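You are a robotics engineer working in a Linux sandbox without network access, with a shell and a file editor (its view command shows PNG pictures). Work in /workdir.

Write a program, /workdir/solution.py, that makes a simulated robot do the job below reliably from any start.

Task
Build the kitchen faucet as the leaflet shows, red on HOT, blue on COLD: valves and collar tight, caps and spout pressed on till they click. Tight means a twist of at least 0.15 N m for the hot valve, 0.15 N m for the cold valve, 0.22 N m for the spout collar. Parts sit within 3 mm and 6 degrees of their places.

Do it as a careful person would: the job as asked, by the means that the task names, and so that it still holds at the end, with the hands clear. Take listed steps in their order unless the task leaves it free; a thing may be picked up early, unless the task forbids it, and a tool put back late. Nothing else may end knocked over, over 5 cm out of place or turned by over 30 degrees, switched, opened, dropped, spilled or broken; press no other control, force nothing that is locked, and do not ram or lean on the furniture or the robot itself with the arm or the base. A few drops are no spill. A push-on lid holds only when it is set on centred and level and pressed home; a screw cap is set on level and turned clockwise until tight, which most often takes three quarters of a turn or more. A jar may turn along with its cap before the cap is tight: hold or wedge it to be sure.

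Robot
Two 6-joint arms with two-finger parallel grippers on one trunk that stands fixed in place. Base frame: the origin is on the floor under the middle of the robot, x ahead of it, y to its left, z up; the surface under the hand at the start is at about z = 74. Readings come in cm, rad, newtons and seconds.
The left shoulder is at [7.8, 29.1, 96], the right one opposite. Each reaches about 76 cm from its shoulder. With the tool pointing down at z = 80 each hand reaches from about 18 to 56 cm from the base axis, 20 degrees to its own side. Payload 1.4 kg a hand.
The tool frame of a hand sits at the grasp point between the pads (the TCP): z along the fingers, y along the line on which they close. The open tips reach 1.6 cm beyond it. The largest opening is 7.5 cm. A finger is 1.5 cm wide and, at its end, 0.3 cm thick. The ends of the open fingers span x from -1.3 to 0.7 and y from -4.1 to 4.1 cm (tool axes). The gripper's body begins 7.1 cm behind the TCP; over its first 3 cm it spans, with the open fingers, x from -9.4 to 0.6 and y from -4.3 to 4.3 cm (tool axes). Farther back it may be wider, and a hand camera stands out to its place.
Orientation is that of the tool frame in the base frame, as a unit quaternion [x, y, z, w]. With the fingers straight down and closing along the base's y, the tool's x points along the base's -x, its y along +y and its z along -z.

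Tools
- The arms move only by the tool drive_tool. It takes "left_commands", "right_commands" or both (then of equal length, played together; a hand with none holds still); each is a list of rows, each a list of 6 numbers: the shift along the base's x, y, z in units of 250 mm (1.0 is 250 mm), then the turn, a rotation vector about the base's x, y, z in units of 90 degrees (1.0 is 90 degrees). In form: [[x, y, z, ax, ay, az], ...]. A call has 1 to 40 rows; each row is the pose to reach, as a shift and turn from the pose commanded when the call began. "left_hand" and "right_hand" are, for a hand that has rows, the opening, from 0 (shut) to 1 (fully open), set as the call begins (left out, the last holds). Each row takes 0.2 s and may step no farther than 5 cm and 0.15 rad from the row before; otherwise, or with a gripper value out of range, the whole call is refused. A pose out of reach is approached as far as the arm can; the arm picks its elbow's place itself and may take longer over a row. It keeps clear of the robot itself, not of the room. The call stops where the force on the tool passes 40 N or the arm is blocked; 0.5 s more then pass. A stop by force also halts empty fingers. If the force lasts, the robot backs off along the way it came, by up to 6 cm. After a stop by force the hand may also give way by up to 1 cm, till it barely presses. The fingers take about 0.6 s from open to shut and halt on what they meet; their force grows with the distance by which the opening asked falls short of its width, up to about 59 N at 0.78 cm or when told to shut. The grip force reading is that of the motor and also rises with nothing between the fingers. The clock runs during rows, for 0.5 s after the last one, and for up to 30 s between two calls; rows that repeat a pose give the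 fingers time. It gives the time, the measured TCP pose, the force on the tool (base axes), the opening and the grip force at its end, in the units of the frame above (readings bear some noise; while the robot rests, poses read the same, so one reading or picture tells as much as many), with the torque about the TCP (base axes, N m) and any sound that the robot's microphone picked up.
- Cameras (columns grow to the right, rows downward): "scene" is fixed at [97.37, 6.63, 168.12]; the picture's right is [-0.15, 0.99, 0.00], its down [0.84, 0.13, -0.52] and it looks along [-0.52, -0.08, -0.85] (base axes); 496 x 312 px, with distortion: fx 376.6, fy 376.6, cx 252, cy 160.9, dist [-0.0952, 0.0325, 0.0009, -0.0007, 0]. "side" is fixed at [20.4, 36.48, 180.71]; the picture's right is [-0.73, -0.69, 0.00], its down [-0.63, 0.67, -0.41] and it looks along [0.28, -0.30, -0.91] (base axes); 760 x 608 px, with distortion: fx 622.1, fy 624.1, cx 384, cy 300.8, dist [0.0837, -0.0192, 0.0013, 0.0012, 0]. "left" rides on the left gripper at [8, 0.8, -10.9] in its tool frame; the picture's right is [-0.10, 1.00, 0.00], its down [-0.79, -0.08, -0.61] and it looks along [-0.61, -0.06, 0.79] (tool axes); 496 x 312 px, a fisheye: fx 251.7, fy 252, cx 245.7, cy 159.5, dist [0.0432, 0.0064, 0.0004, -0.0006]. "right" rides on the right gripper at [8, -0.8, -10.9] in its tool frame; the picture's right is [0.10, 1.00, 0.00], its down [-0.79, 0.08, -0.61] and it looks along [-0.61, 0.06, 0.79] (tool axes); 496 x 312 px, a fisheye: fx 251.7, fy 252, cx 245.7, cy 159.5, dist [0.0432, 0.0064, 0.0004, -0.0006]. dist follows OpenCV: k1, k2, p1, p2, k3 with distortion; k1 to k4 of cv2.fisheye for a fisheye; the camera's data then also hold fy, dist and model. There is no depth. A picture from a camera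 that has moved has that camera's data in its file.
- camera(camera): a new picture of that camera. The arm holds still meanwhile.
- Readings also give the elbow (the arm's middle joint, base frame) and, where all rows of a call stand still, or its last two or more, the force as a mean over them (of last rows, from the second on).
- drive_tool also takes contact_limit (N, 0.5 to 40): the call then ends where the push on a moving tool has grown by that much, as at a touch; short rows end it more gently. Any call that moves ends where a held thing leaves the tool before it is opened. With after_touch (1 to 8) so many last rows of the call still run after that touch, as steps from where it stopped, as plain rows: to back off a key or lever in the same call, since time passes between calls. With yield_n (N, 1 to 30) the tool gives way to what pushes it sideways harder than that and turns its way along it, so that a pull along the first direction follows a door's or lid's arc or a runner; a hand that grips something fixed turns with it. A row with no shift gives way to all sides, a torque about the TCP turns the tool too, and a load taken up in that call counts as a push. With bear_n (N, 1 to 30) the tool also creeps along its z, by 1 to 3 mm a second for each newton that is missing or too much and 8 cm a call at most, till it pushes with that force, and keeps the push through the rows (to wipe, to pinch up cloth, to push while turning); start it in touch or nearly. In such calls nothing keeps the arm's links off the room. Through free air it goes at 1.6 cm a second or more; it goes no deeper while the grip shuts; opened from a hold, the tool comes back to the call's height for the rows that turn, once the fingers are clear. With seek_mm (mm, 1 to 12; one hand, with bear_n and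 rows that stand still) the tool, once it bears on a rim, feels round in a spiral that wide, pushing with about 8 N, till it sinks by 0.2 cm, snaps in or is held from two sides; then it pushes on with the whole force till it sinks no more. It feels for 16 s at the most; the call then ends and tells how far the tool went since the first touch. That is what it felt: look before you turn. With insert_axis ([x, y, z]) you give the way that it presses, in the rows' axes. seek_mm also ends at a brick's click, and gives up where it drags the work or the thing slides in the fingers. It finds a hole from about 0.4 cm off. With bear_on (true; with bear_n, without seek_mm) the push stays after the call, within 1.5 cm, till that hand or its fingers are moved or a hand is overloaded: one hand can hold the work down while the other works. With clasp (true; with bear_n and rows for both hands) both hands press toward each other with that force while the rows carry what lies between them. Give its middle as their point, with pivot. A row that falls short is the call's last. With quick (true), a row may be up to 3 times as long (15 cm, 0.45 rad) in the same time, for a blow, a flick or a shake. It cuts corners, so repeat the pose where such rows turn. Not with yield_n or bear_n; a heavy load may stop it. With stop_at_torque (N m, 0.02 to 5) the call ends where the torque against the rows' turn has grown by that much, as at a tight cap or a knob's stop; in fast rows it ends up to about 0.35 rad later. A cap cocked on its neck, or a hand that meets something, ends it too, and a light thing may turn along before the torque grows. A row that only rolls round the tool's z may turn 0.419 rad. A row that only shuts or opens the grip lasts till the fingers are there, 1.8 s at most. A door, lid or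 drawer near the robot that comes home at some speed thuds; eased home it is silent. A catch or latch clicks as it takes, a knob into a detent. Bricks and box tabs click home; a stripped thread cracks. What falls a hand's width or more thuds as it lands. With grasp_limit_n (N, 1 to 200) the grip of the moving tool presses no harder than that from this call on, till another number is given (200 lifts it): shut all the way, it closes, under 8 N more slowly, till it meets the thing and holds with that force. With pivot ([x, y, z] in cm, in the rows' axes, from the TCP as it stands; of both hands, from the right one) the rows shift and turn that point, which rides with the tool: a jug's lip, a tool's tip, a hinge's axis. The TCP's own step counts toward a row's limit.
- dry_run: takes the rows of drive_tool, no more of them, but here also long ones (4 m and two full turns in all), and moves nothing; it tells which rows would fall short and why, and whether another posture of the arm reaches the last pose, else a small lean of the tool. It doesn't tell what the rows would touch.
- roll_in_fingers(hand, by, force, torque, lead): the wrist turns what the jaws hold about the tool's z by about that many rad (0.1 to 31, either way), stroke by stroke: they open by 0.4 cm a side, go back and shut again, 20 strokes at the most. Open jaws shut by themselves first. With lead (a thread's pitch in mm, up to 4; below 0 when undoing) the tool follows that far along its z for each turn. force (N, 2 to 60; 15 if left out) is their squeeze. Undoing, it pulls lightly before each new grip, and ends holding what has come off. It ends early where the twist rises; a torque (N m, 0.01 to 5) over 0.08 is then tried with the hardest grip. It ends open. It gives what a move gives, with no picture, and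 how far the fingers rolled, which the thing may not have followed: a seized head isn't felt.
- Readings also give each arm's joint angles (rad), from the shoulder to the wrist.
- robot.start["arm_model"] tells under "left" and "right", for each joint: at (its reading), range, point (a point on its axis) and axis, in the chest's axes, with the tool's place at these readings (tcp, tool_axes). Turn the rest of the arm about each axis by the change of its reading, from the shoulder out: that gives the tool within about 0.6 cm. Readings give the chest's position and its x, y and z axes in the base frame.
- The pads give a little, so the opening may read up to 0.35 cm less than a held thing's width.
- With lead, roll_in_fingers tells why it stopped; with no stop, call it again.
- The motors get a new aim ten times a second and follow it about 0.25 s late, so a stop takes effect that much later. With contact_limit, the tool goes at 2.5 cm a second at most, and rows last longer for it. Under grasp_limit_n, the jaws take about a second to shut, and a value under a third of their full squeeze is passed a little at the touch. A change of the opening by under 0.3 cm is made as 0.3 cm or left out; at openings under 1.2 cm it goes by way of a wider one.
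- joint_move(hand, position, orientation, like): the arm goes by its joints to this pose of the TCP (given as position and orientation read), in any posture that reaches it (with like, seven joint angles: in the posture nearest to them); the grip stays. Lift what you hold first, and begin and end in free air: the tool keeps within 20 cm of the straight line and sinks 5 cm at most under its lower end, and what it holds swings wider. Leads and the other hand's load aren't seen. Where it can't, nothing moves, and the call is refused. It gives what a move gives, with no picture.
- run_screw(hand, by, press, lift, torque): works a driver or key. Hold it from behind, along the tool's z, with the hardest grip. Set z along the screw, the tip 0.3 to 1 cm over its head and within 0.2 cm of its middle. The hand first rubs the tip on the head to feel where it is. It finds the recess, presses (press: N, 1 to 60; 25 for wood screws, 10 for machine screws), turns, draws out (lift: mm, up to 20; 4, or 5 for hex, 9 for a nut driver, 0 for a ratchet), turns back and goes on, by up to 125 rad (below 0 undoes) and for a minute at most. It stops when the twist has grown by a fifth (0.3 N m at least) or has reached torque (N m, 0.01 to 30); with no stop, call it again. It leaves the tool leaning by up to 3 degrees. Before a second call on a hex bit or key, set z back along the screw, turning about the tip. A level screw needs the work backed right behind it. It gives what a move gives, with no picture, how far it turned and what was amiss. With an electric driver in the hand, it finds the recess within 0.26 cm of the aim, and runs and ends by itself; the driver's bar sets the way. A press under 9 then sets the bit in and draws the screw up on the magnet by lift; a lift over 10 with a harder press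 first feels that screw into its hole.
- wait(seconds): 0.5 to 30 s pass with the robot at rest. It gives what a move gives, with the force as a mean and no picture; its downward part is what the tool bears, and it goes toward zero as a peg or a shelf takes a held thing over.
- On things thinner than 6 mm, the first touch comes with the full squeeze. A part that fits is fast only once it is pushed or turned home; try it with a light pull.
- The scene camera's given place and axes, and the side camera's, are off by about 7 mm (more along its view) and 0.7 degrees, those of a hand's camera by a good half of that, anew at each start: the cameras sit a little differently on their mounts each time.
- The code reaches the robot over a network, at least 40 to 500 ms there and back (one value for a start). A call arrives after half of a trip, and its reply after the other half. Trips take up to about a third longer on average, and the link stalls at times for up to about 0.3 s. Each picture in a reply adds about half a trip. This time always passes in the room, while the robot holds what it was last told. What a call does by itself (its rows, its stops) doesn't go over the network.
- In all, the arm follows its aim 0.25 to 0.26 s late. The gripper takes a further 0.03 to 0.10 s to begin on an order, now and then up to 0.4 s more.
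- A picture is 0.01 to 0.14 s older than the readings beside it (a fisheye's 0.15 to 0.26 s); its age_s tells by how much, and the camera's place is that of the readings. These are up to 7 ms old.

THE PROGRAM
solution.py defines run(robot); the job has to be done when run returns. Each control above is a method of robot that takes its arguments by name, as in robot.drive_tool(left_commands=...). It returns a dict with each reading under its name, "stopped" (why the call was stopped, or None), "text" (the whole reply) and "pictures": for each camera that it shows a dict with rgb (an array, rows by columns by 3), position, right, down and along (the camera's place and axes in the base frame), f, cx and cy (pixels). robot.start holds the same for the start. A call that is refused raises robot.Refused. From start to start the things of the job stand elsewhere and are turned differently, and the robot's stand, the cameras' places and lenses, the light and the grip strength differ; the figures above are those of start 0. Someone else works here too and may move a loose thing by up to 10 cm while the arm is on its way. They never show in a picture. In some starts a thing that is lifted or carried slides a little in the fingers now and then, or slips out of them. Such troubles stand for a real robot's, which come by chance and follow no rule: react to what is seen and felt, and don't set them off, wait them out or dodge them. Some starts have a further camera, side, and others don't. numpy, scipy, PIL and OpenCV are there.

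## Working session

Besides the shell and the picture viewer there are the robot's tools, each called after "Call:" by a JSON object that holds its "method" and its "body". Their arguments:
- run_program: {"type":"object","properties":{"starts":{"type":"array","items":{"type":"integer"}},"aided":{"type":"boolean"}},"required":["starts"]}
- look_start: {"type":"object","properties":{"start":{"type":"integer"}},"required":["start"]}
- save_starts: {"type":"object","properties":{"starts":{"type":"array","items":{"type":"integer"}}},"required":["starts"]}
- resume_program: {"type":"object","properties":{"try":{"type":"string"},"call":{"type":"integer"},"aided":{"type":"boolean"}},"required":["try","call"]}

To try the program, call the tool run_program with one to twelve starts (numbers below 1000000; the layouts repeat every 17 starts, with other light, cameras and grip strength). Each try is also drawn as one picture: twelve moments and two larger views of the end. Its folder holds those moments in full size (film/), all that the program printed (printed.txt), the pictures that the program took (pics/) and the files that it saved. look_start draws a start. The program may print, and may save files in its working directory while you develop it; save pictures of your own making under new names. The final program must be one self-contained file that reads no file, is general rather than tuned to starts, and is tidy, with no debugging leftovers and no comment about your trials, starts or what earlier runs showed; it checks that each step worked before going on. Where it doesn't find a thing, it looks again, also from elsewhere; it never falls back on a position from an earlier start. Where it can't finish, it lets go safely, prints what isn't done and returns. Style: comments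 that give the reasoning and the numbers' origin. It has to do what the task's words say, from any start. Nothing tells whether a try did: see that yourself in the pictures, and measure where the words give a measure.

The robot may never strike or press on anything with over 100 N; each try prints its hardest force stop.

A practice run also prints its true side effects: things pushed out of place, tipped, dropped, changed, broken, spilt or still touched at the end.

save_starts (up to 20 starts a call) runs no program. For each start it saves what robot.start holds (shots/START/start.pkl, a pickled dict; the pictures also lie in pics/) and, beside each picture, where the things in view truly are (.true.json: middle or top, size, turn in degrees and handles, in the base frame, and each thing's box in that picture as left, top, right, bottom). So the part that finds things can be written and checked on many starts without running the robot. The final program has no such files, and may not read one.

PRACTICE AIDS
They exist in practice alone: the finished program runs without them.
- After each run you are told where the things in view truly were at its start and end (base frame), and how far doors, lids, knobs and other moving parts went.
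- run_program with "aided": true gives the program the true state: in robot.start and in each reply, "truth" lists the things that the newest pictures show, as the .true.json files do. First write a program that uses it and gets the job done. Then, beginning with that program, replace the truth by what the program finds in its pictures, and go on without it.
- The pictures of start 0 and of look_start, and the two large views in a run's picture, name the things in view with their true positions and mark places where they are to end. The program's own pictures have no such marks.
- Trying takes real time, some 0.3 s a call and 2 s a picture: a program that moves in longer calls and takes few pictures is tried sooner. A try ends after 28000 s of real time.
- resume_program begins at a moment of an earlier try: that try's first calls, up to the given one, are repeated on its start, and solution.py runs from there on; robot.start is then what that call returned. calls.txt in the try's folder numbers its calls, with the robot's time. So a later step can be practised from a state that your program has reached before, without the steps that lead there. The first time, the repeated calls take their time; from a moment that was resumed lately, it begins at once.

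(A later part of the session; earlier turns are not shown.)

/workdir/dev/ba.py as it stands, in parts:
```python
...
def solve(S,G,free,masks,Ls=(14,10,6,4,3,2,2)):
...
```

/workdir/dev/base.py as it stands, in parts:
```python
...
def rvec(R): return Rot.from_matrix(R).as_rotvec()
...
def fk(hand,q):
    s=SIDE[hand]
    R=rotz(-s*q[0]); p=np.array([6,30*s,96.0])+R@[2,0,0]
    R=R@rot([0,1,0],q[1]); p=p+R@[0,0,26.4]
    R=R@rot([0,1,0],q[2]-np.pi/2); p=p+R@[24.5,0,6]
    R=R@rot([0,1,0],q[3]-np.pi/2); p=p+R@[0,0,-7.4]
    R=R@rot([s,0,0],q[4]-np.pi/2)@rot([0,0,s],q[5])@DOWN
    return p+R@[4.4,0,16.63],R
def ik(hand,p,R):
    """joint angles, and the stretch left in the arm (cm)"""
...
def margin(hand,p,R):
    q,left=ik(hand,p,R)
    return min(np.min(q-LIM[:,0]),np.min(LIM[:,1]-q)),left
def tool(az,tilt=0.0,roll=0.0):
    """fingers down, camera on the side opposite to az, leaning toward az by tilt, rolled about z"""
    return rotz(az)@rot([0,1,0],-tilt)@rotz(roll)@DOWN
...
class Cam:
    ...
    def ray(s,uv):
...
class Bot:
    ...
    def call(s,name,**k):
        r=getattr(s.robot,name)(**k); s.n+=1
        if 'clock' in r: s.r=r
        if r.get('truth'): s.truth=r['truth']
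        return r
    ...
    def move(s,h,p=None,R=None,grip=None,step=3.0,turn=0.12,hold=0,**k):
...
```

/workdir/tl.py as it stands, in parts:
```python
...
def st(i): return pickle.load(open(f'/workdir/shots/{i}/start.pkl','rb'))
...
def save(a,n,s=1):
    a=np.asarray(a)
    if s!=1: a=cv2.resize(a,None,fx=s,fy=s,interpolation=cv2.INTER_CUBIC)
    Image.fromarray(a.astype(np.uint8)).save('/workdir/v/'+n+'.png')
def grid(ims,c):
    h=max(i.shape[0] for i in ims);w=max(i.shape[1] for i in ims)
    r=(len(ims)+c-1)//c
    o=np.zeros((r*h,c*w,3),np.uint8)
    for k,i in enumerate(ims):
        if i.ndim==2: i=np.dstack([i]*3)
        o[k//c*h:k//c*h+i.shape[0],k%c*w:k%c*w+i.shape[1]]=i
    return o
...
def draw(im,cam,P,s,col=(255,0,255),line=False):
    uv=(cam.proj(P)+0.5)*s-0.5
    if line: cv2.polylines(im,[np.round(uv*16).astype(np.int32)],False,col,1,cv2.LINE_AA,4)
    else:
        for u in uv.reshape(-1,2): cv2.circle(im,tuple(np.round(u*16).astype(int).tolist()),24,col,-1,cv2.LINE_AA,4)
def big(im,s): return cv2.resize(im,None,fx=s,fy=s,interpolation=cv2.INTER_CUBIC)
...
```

View /workdir/v/g1.png

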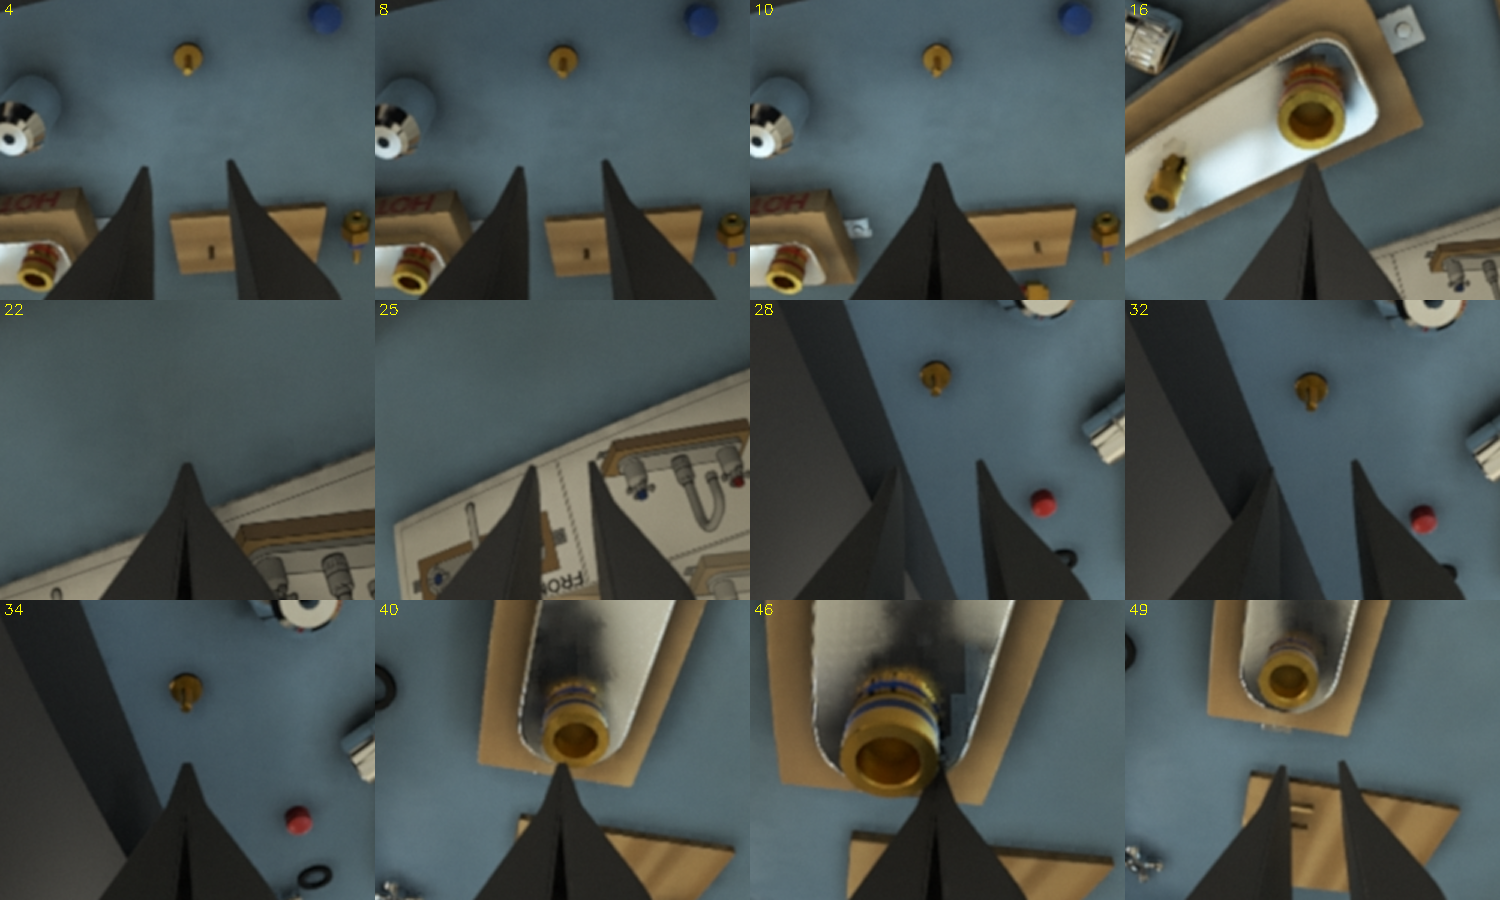

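```bash
cd /workdir; python3 -c "
from tl import *
def boxl(lo,hi):
    c=np.array([[x,y,z] for x in(lo[0],hi[0]) for y in(lo[1],hi[1]) for z in(lo[2],hi[2])],float)
    return [np.linspace(c[i],c[j],12) for i in range(8) for j in range(i) if (c[i]!=c[j]).sum()==1]
o=[]
for i,n,k in((0,'scene',1.5),(2,'side',1),(1,'side',1),(5,'scene',1.5)):
    c=Cam(st(i)['pictures'][n]); im=big((255*(c.rgb/255.)**.7).astype(np.uint8),k)
    for l in boxl([-8,-38,83],[13,38,89]): draw(im,c,l,k,line=True)
    o.append(im)
save(grid([o[0],o[3]],2),'a');save(np.vstack([grid([o[1],o[2]],2),cv2.copyMakeBorder(grid([o[0],o[3]],2),0,0,0,32,0)]),'g1')
"
```

```text
(no output)
```

View /workdir/v/g1.png

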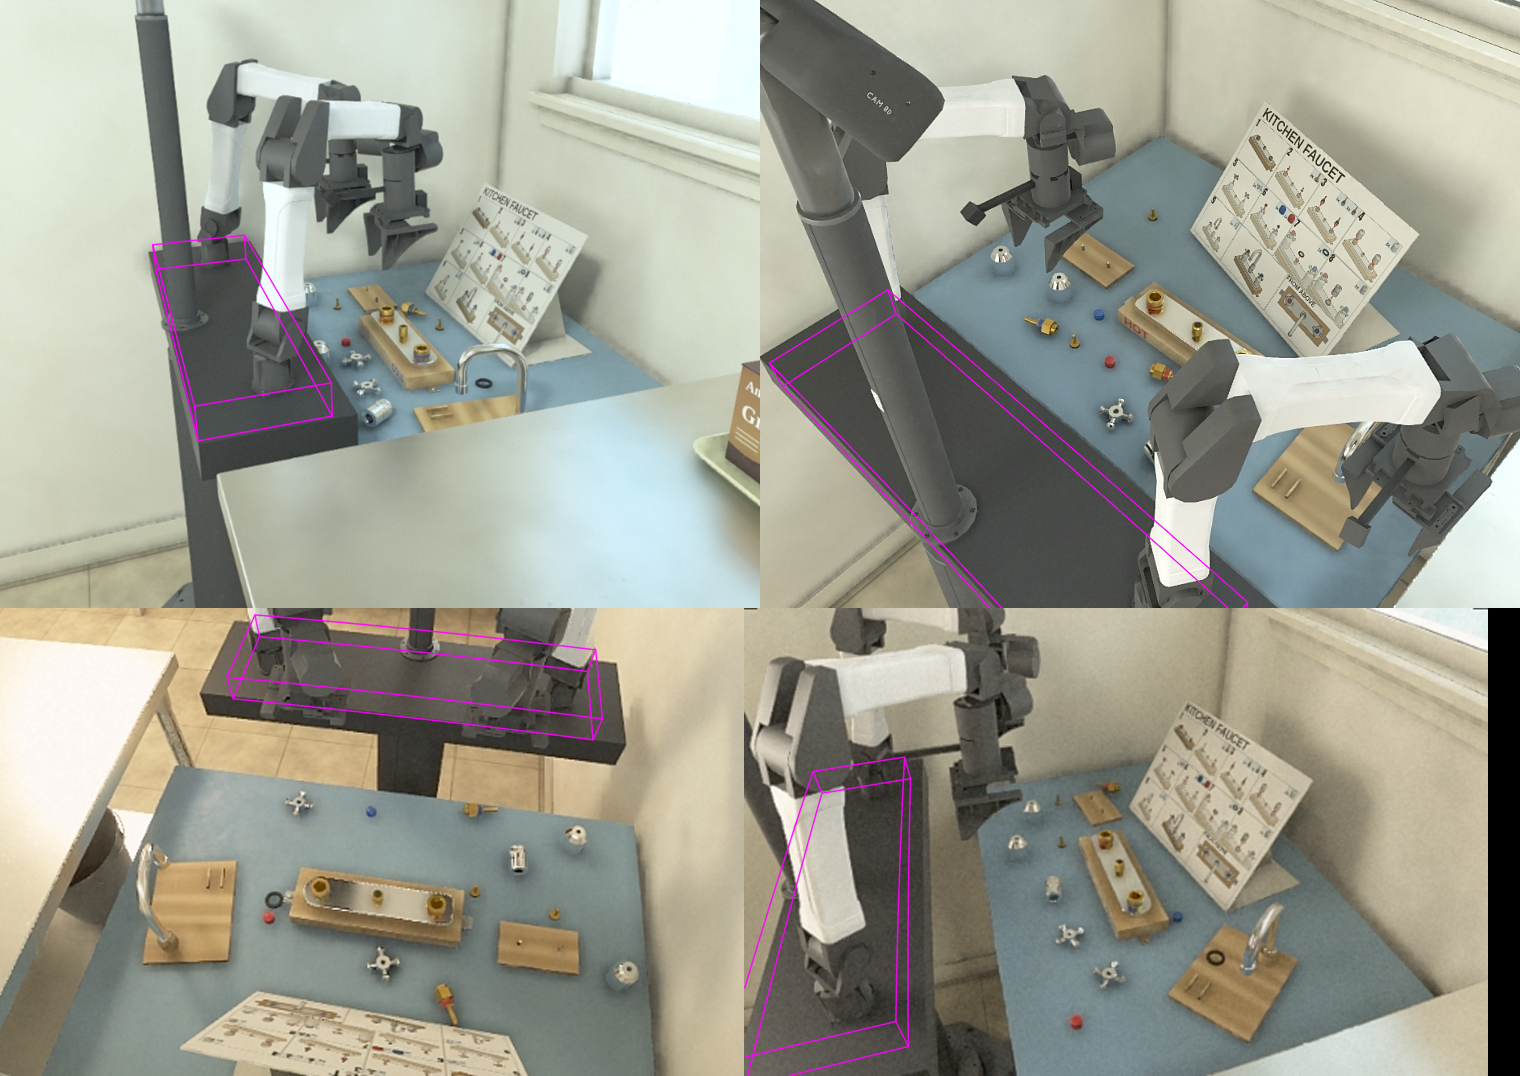

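```bash
cd /workdir; python3 -c "
from tl import *
def tri(*o):
    A=0;b=0
    for i,n,uv in o:
        c=Cam(st(i)['pictures'][n]); d=c.ray(uv); M=np.eye(3)-np.outer(d,d); A=A+M;b=b+M@c.p
    return np.linalg.solve(A,b)
print(tri((0,'scene',(134,55)),(2,'side',(357,415))),tri((0,'scene',(134,55)),(2,'side',(357,415))), tri((0,'scene',(155,9)),(2,'side',(200,445))),tri((0,'scene',(417,91)),(5,'scene',(120,103))),tri((0,'scene',(137,70)),(2,'side',(357,447))))
print(tri((0,'scene',(117,31)),(2,'side',(218,472))))
"
cat > dev/e6.py <<'E'
def run(robot):
    b=Bot(robot); rng=np.random.default_rng(0); L=[]
    b.move('right',[28,-34,102],tool(0)); b.move('left',[30,25,100],tool(0))
    h='left'
    for g in (7.5,3):
      b.move(h,grip=g,hold=3)
      p0,R0=b.cmd[h]; q0=ik(h,p0,R0)[0]
      for i in range(220):
        while 1:
            p=np.array([rng.uniform(16,30),rng.uniform(-8,48),75.6]); R=tool(rng.uniform(-3.14,3.14),rng.uniform(-.5,.7))
            ms=[margin(h,p+[0,0,z],R) for z in(0,6,12)]
            if min(m[0] for m in ms)>.03 and min(m[1] for m in ms)>1: break
        # come from farther out and above, so that the first row that falls short marks the border
        az=math.atan2(p[1]-30,p[0]-6); far=p+[12,0,12]
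        if min(margin(h,far,R))<.02: continue
        q1=ik(h,far,R)[0]; P=[fk(h,q0+(q1-q0)*t) for t in np.linspace(0,1,7)[1:]]+[(far+(p-far)*t,R) for t in np.linspace(0,1,31)[1:]]
        r=b.call('dry_run',left_commands=[list(map(float,np.r_[(a-p0)/25,rvec(B@R0.T)/(np.pi/2)])) for a,B in P])
        L.append((g,P,r['text']))
    pickle.dump(L,open('dr.pkl','wb'))
E
cat dev/base.py dev/e6.py > solution.py
```

```text
[ 15.18 -43.72  86.14] [ 15.18 -43.72  86.14] [ -8.28 -43.95  86.09] [16.15 43.54 84.62] [ 15.42 -43.93  80.25]
[ -3.51 -54.29  84.32]
```

Call:
{"method": "run_program", "body": {"starts": [0], "aided": true}}

```text
start 0: the program ran to its end; ended at 74 s after 403 calls; force stops 0; side effects: none; picture: runs/009_start0/film.png
truly, at the start (base frame, cm): jumper washer middle [47.2, 17.1, 75.4], turned 38.0 degrees; valve shroud middle [60.0, 43.0, 76.6], turned -166.0 degrees; cross handle middle [33.1, -19.2, 74.8], turned -92.0 degrees; jumper washer middle [49.6, 31.9, 75.4], turned 157.0 degrees; valve shroud middle [33.9, 35.2, 76.6], turned 42.0 degrees; cross handle middle [63.7, 2.5, 74.8], turned -162.0 degrees; spout seal middle [54.6, -19.0, 74.2], turned -76.0 degrees; hot valve middle [69.2, 14.2, 75.3], turned 27.0 degrees; hot index cap middle [58.4, -18.9, 74.8], turned 150.0 degrees; cold valve middle [29.1, 17.0, 75.3], turned 100.0 degrees; cold index cap middle [32.6, -4.6, 74.8], turned 77.0 degrees; spout collar middle [40.0, 24.6, 75.7], turned -15.0 degrees; swan neck spout middle [60.7, -36.0, 83.5], turned -78.0 degrees; valve board middle [56.5, 29.0, 75.2], turned -90.0 degrees; spout board middle [59.2, -33.2, 75.6], turned -78.0 degrees
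truly, at the end (base frame, cm): jumper washer middle [47.2, 17.1, 75.4], turned 38.0 degrees; valve shroud middle [60.0, 43.0, 76.6], turned -166.0 degrees; cross handle middle [33.1, -19.2, 74.8], turned -92.0 degrees; jumper washer middle [49.6, 31.9, 75.4], turned 157.0 degrees; valve shroud middle [33.9, 35.2, 76.6], turned 42.0 degrees; cross handle middle [63.7, 2.5, 74.8], turned -162.0 degrees; spout seal middle [54.6, -19.0, 74.2], turned -76.0 degrees; hot valve middle [69.2, 14.2, 75.3], turned 27.0 degrees; hot index cap middle [58.4, -18.9, 74.8], turned 150.0 degrees; cold valve middle [29.1, 17.0, 75.3], turned 100.0 degrees; cold index cap middle [32.6, -4.6, 74.8], turned 77.0 degrees; spout collar middle [40.0, 24.6, 75.7], turned -15.0 degrees; swan neck spout middle [60.7, -36.0, 83.5], turned -78.0 degrees; valve board middle [56.5, 29.0, 75.2], turned -90.0 degrees; spout board middle [59.2, -33.2, 75.6], turned -78.0 degrees
```

```bash
cd /workdir; python3 -c "
from tl import *
L=pickle.load(open(glob.glob('runs/009*/dr.pkl')[0],'rb')); print(len(L))
for g,P,t in L[:14]: print(P[-1][0],t[:330])
"
```

```text
399
[24.92  7.11 75.6 ] left hand would fall short: row 26, 27, 28, 29, 30, 31, 32, 33, 34, 35, 36 (row 26: the arm would meet the robot's body; short by 0.9 cm and 0.0 rad; no clear posture reaches the last pose from here)
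[27.39 43.11 75.6 ] left hand would fall short: row 34, 35, 36 (row 34: the arm would meet the robot's body; short by 0.4 cm and 0.0 rad; no clear posture reaches the last pose from here; it does with the tool turned by [-0.157, 0.209, 0.0] rad about the base axes)
[23.61 44.36 75.6 ] every row is in reach
[28.08 22.32 75.6 ] every row is in reach
[25.6  28.43 75.6 ] every row is in reach
[17.89 32.4  75.6 ] left hand would fall short: row 35, 36 (row 35: the arm would meet the robot's body; short by 0.5 cm and 0.0 rad; no clear posture reaches the last pose from here; it does with the tool turned by [-0.209, 0.157, 0.017] rad about the base axes)
[24.   10.02 75.6 ] every row is in reach
[17.18 38.63 75.6 ] left hand would fall short: row 21, 22, 23, 24, 25, 26, 27, 28, 29, 30, 31, 32, 33, 34, 35, 36 (row 21: the arm would meet the robot's body; short by 0.4 cm and 0.0 rad; no clear posture reaches the last pose from here)
[22.3  36.59 75.6 ] left hand would fall short: row 33, 34, 35, 36 (row 33: the arm would meet the robot's body; short by 0.7 cm and 0.0 rad; no clear posture reaches the last pose from here; it does with the tool turned by [0.035, 0.227, 0.105] rad about the base axes)
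[21.66  3.12 75.6 ] left hand would fall short: row 27, 28, 29, 30, 31, 32, 33, 34, 35, 36 (row 27: the arm would meet the robot's body; short by 0.3 cm and 0.0 rad; no clear posture reaches the last pose from here; it does with the tool turned by [0.105, 0.506, -0.07] rad about the base axes)
[22.17 45.46 75.6 ] every row is in reach
[26.61 19.86 75.6 ] left hand would fall short: row 28, 29, 30, 31, 32, 33, 34, 35, 36 (row 28: the arm would meet the robot's body; short by 0.8 cm and 0.0 rad; no clear posture reaches the last pose from here; it does with the tool turned by [-0.087, 0.506, 0.0] rad about the base axes)
[21.81 33.13 75.6 ] left hand would fall short: row 33, 34, 35, 36 (row 33: the arm would meet the robot's body; short by 0.8 cm and 0.0 rad; no clear posture reaches the last pose from here; it does with the tool turned by [-0.279, 0.384, 0.209] rad about the base axes)
[18.08 46.47 75.6 ] left hand would fall short: row 29, 30, 31, 32, 33, 34, 35, 36 (row 29: the arm would meet the robot's body; short by 0.8 cm and 0.0 rad; no clear posture reaches the last pose from here; it does with the tool turned by [-0.349, 0.297, 0.244] rad about the base axes)
```

```bash
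cd /workdir; ls; cat dev/base.py; cat tl.py
```

```text
dev
pics
runs
shots
solution.py
start0
tl.py
v
import math, time, pickle, os
import numpy as np, cv2
from scipy.spatial.transform import Rotation as Rot
from scipy.optimize import least_squares
np.set_printoptions(precision=2,suppress=True,linewidth=160)
TABLE=74.0
UP=np.array([0,0,1.0])
SIDE={'left':1.0,'right':-1.0}
LIM=np.array([[-2.583,3.019],[-1.536,2.059],[0.035,3.054],[-1.536,1.536],[0.035,3.107],[-2.059,2.059]])
def unit(v):
    v=np.asarray(v,float); return v/np.linalg.norm(v)
def rot(axis,a): return Rot.from_rotvec(unit(axis)*a).as_matrix()
def rotz(a): return rot([0,0,1],a)
def rvec(R): return Rot.from_matrix(R).as_rotvec()
def rmat(v): return Rot.from_rotvec(v).as_matrix()
DOWN=np.diag([-1.0,1,-1])
FORE=math.hypot(24.5,6.0); FOREA=math.atan2(6.0,24.5)
def fk(hand,q):
    s=SIDE[hand]
    R=rotz(-s*q[0]); p=np.array([6,30*s,96.0])+R@[2,0,0]
    R=R@rot([0,1,0],q[1]); p=p+R@[0,0,26.4]
    R=R@rot([0,1,0],q[2]-np.pi/2); p=p+R@[24.5,0,6]
    R=R@rot([0,1,0],q[3]-np.pi/2); p=p+R@[0,0,-7.4]
    R=R@rot([s,0,0],q[4]-np.pi/2)@rot([0,0,s],q[5])@DOWN
    return p+R@[4.4,0,16.63],R
def ik(hand,p,R):
    """joint angles, and the stretch left in the arm (cm)"""
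    s=SIDE[hand]
    w=np.asarray(p)-R@[4.4,0,16.63]-[6,30*s,96.0]
    az=math.atan2(w[1],w[0]); Rl=rotz(-az)@R@DOWN
    u=Rl[:,2]
    b=-math.asin(np.clip(u[1],-1,1)); pitch=math.atan2(u[0],u[2])
    Rr=(rot([0,1,0],pitch)@rot([1,0,0],b)).T@Rl
    roll=math.atan2(Rr[1,0],Rr[0,0])
    r=math.hypot(w[0],w[1])-2+7.4*math.sin(pitch); h=w[2]+7.4*math.cos(pitch)
    d=math.hypot(r,h)
    c=np.clip((d*d-26.4**2-FORE**2)/(2*26.4*FORE),-1,1); e=math.acos(c)
    q2=math.atan2(r,h)-math.atan2(FORE*math.sin(e),26.4+FORE*c)
    q3=e+FOREA
    q4=pitch-q2-(q3-np.pi/2)+np.pi/2
    return np.array([-s*az,q2,q3,q4,s*b+np.pi/2,s*roll]),26.4+FORE-d
def margin(hand,p,R):
    q,left=ik(hand,p,R)
    return min(np.min(q-LIM[:,0]),np.min(LIM[:,1]-q)),left
def tool(az,tilt=0.0,roll=0.0):
    """fingers down, camera on the side opposite to az, leaning toward az by tilt, rolled about z"""
    return rotz(az)@rot([0,1,0],-tilt)@rotz(roll)@DOWN
def pose(r,h): return np.array(r[h+'_position'],float),Rot.from_quat(r[h+'_orientation']).as_matrix()
def joints(r,h): return np.delete(np.array(r[h+'_joint angles']),2)
class Cam:
    def __init__(s,d):
        s.p=np.array(d['position'],float); M=np.array([d['right'],d['down'],d['along']],float).T
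        u,_,vt=np.linalg.svd(M); s.R=u@vt
        s.fx=d['f']; s.fy=d.get('fy',d['f']); s.cx=d['cx']; s.cy=d['cy']
        s.k=np.array(d.get('dist',[0]*5),float); s.fish=d.get('model')=='fisheye'; s.rgb=d.get('rgb')
    def proj(s,P):
        X=(np.asarray(P,float)-s.p)@s.R; x,y,z=X[...,0],X[...,1],X[...,2]; k=s.k
        if s.fish:
            r=np.hypot(x,y)+1e-12; t=np.arctan2(r,z); t2=t*t
            m=t*(1+t2*(k[0]+t2*(k[1]+t2*(k[2]+t2*k[3]))))/r; u,v=x*m,y*m
        else:
            x,y=x/z,y/z; r2=x*x+y*y; m=1+r2*(k[0]+r2*(k[1]+r2*k[4]))
            u=x*m+2*k[2]*x*y+k[3]*(r2+2*x*x); v=y*m+k[2]*(r2+2*y*y)+2*k[3]*x*y
        return np.stack([s.cx+s.fx*u,s.cy+s.fy*v],-1)
    def ray(s,uv):
        uv=np.asarray(uv,float); u=(uv[...,0]-s.cx)/s.fx; v=(uv[...,1]-s.cy)/s.fy; k=s.k
        if s.fish:
            d=np.hypot(u,v)+1e-12; t=d.copy()
            for _ in range(8):
                t2=t*t; t=d/(1+t2*(k[0]+t2*(k[1]+t2*(k[2]+t2*k[3]))))
            X=np.stack([u/d*np.sin(t),v/d*np.sin(t),np.cos(t)],-1)
        else:
            x,y=u.copy(),v.copy()
            for _ in range(10):
                r2=x*x+y*y; m=1+r2*(k[0]+r2*(k[1]+r2*k[4]))
                x,y=(u-2*k[2]*x*y-k[3]*(r2+2*x*x))/m,(v-k[2]*(r2+2*y*y)-2*k[3]*x*y)/m
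            X=np.stack([x,y,np.ones_like(x)],-1); X/=np.linalg.norm(X,axis=-1,keepdims=True)
        return X@s.R.T
    def plane(s,uv,z):
        d=s.ray(uv); return s.p+d*((z-s.p[2])/d[...,2])[...,None]
class Bot:
    def __init__(s,robot):
        s.robot=robot; s.r=robot.start; s.cmd={h:pose(s.r,h) for h in SIDE}; s.n=0; s.log=[]; s.truth=s.r.get('truth')
    def call(s,name,**k):
        r=getattr(s.robot,name)(**k); s.n+=1
        if 'clock' in r: s.r=r
        if r.get('truth'): s.truth=r['truth']
        return r
    def pose(s,h): return pose(s.r,h)
    def move(s,h,p=None,R=None,grip=None,step=3.0,turn=0.12,hold=0,**k):
        p0,R0=s.cmd[h]; p=p0 if p is None else np.asarray(p,float); R=R0 if R is None else R
        d=p-p0; w=rvec(R@R0.T)
        n=max(1,math.ceil(np.linalg.norm(d)/step),math.ceil(np.linalg.norm(w)/turn))
        if n+hold>40:
            s.move(h,p0+d/2,rmat(w/2)@R0,grip,step,turn,**k); 
            return s.move(h,p,R,grip,step,turn,hold,**k)
        rows=[list(map(float,np.r_[d*t/25,w*t/(np.pi/2)])) for t in list(np.arange(1,n+1)/n)+[1]*hold]
        k[h+'_commands']=rows
        if grip is not None: k[h+'_hand']=float(np.clip(grip/7.5,0,1))
        r=s.call('drive_tool',**k)
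        s.cmd[h]=(p,R) if not r['stopped'] else s.pose(h)
        return r
    def show(s,h,tag=''):
        p,R=s.pose(h); r=s.r
        print(f'[{s.n}] {tag} t={r["clock"]}',h,'p',p,'err',p-s.cmd[h][0],'rerr',np.degrees(rvec(R@s.cmd[h][1].T)),'F',r[h+'_force'],'T',r[h+'_ft_torque'],'w',r[h+'_gripper_width'],r[h+'_grasp_force'],r['stopped'] or '',r.get('sound',''))
    def snap(s,cam,tag=''):
        r=s.call('camera',camera=cam); d=r['pictures'][cam]
        rec=dict(cam=cam,tag=tag,n=s.n,pic=d,r={k:v for k,v in s.r.items() if k not in('pictures','text')},truth=r.get('truth'))
        pickle.dump(rec,open(f'snap{s.n:04d}_{cam}.pkl','wb'))
        return Cam(d)
import pickle,json,numpy as np,cv2,glob,os
from PIL import Image
def st(i): return pickle.load(open(f'/workdir/shots/{i}/start.pkl','rb'))
def tr(i):
    out=[]
    for f in sorted(glob.glob(f'/workdir/shots/{i}/pics/*.true.json')):
        for t in json.load(open(f))['things']:
            if not any(o['name']==t['name'] and o['centre']==t['centre'] for o in out): out.append(t)
    return out
def save(a,n,s=1):
    a=np.asarray(a)
    if s!=1: a=cv2.resize(a,None,fx=s,fy=s,interpolation=cv2.INTER_CUBIC)
    Image.fromarray(a.astype(np.uint8)).save('/workdir/v/'+n+'.png')
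def grid(ims,c):
    h=max(i.shape[0] for i in ims);w=max(i.shape[1] for i in ims)
    r=(len(ims)+c-1)//c
    o=np.zeros((r*h,c*w,3),np.uint8)
    for k,i in enumerate(ims):
        if i.ndim==2: i=np.dstack([i]*3)
        o[k//c*h:k//c*h+i.shape[0],k%c*w:k%c*w+i.shape[1]]=i
    return o
import sys; sys.path.insert(0,'/workdir/dev')
def snaps(run):
    d=glob.glob(f'/workdir/runs/{run}*')[0]
    return [pickle.load(open(f,'rb')) for f in sorted(glob.glob(d+'/snap*.pkl'))]
def lab(im,t):
    im=np.ascontiguousarray(im).copy(); cv2.putText(im,str(t),(3,14),0,0.5,(255,255,0),1); return im
from base import *
def draw(im,cam,P,s,col=(255,0,255),line=False):
    uv=(cam.proj(P)+0.5)*s-0.5
    if line: cv2.polylines(im,[np.round(uv*16).astype(np.int32)],False,col,1,cv2.LINE_AA,4)
    else:
        for u in uv.reshape(-1,2): cv2.circle(im,tuple(np.round(u*16).astype(int).tolist()),24,col,-1,cv2.LINE_AA,4)
def big(im,s): return cv2.resize(im,None,fx=s,fy=s,interpolation=cv2.INTER_CUBIC)
def circ(c,r,n=40): 
    a=np.linspace(0,2*np.pi,n); return np.array(c)+r*np.c_[np.cos(a),np.sin(a),0*a]
def ortho(c,z,x0,x1,y0,y1,k):
    y,x=np.meshgrid(np.arange(y1,y0,-1/k),np.arange(x1,x0,-1/k))
    uv=c.proj(np.dstack([x,y,0*x+z])).astype(np.float32); return cv2.remap(c.rgb,uv[...,0],uv[...,1],cv2.INTER_CUBIC)
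def sheet(run,c=4,crop=(20,220,120,370),k=1.5,sel=None,name='g1'):
    S=snaps(run)
    if sel is not None: S=S[sel]
    save(grid([lab(big(s['pic']['rgb'][crop[0]:crop[1],crop[2]:crop[3]] if s['cam'] in SIDE else cv2.resize(s['pic']['rgb'],(crop[3]-crop[2],crop[1]-crop[0])),k),f"{s['n']} {s['tag']}") for s in S],c),name)
```

```bash
cd /workdir; ls dev runs; cat dev/exp.py; cat dev/e5.py; cat dev/e6.py
```

```text
dev:
ba.py
base.py
e1.py
e2.py
e3.py
e4.py
e5.py
e6.py
em.py
exp.py

runs:
002_start4
003_start0
004_start0
005_start8
006_start0
006_start3
006_start5
007_start4
008_start8
009_start0
DQ={'left':np.radians([-1.29,-0.01,0.33,0.31,-2.68,-1.11]),'right':np.radians([0.51,-0.03,0.53,-0.39,1.51,1.03])}
FAU=np.array([38.44,5.01,0]); HOT=FAU+[0,10.15,0]; COLD=FAU-[0,10.15,0]
class X(Bot):
    def true(s,h):
        return fk(h,ik(h,*s.pose(h))[0]+DQ[h])
    def go(s,h,p,R,fix=0,**k):
        m=margin(h,p,R)
        if m[0]<0.02 or m[1]<0.2: print('LIMIT',m,ik(h,p,R)[0])
        p2,R2=fk(h,ik(h,p,R)[0]-DQ[h]); r=s.move(h,p2,R2,**k)
        for i in range(fix):
            e=p2-s.pose(h)[0]
            if np.linalg.norm(e)<.06: break
            r=s.move(h,s.cmd[h][0]+e*.7)
        return r
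    def rel(s,h,d,**k): return s.move(h,s.cmd[h][0]+d,**k)
    def find(s,name,near=None):
        L=[t for t in s.truth if t['name']==name]
        if not L: return None
        return L[0] if near is None else min(L,key=lambda t:np.linalg.norm(np.array(t['centre'][:2])-near[:2]))
    def rep(s,h,tag,name=None):
        p,R=s.true(h); r=s.r; t=s.find(name,p) if name else None
        base=('clock','left_','right_','chest','left joints','right joints')
        extra=[l for l in r['text'].split('\n') if not l.startswith(base)]
        print(f'[{s.n}] {tag}: tcp',p,'F',r[h+'_force'],'T',r[h+'_ft_torque'],'w',r[h+'_gripper_width'],r[h+'_grasp_force'],'|',t and (t['centre'],t['yaw'],t['tilt']),*extra)
    def grip(s,h,w,n=3,**k): return s.move(h,grip=w,hold=n,**k)
    def seek(s,h,mm=4,n=8,rows=3,**k):
        r=s.call('drive_tool',**{h+'_commands':[[0]*6]*rows},bear_n=n,seek_mm=mm,insert_axis=[0,0,-1],**k); s.cmd[h]=s.pose(h); return r
    def servo(s,h,name,xy,off=(0,0)):
        for i in range(4):
            t=s.find(name,s.true(h)[0]); e=np.array(xy[:2])+off-t['centre'][:2]
            if np.linalg.norm(e)<.08: break
            s.rel(h,np.r_[e*.8,0])
def run(robot):
    b=X(robot); h='left'; n='jumper washer'
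    b.go('right',[28,-30,102],tool(0))
    for src,az,dst,az2,off in(([23.4,30.3,0],0,HOT,-.4,(0,0)),([18.7,13.6,0],-1.7,COLD,-.8,(.25,.1))):
        src=np.array(src); R=tool(az,.1)
        b.go(h,src+[0,0,95],R); b.go(h,src+[0,0,81],R,grip=3); b.snap(h)
        b.go(h,src+[0,0,77.3],R,fix=2); b.rep(h,'at',n); b.snap(h)
        b.grip(h,0,grasp_limit_n=30); b.rep(h,'shut',n); b.snap(h)
        b.go(h,src+[0,0,92],R); b.rep(h,'up',n)
        R=tool(az2,.1); b.go(h,dst+[0,0,90],R); b.go(h,dst+[0,0,84.2],R,fix=2); b.snap(h); b.rep(h,'over',n)
        b.servo(h,n,dst,off); b.rep(h,'servo',n)
        b.seek(h); b.rep(h,'seek',n); b.snap(h)
        b.grip(h,2); b.rep(h,'open',n); b.rel(h,[0,0,10]); b.snap(h); b.rep(h,'off',n)
def run(robot):
    b=Bot(robot); rng=np.random.default_rng(0); L=[]
    b.move('right',[28,-34,102],tool(0)); b.move('left',[30,25,100],tool(0))
    h='left'
    for g in (7.5,3):
      b.move(h,grip=g,hold=3)
      p0,R0=b.cmd[h]; q0=ik(h,p0,R0)[0]
      for i in range(220):
        while 1:
            p=np.array([rng.uniform(16,30),rng.uniform(-8,48),75.6]); R=tool(rng.uniform(-3.14,3.14),rng.uniform(-.5,.7))
            ms=[margin(h,p+[0,0,z],R) for z in(0,6,12)]
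            if min(m[0] for m in ms)>.03 and min(m[1] for m in ms)>1: break
        # come from farther out and above, so that the first row that falls short marks the border
        az=math.atan2(p[1]-30,p[0]-6); far=p+[12,0,12]
        if min(margin(h,far,R))<.02: continue
        q1=ik(h,far,R)[0]; P=[fk(h,q0+(q1-q0)*t) for t in np.linspace(0,1,7)[1:]]+[(far+(p-far)*t,R) for t in np.linspace(0,1,31)[1:]]
        r=b.call('dry_run',left_commands=[list(map(float,np.r_[(a-p0)/25,rvec(B@R0.T)/(np.pi/2)])) for a,B in P])
        L.append((g,P,r['text']))
    pickle.dump(L,open('dr.pkl','wb'))
```

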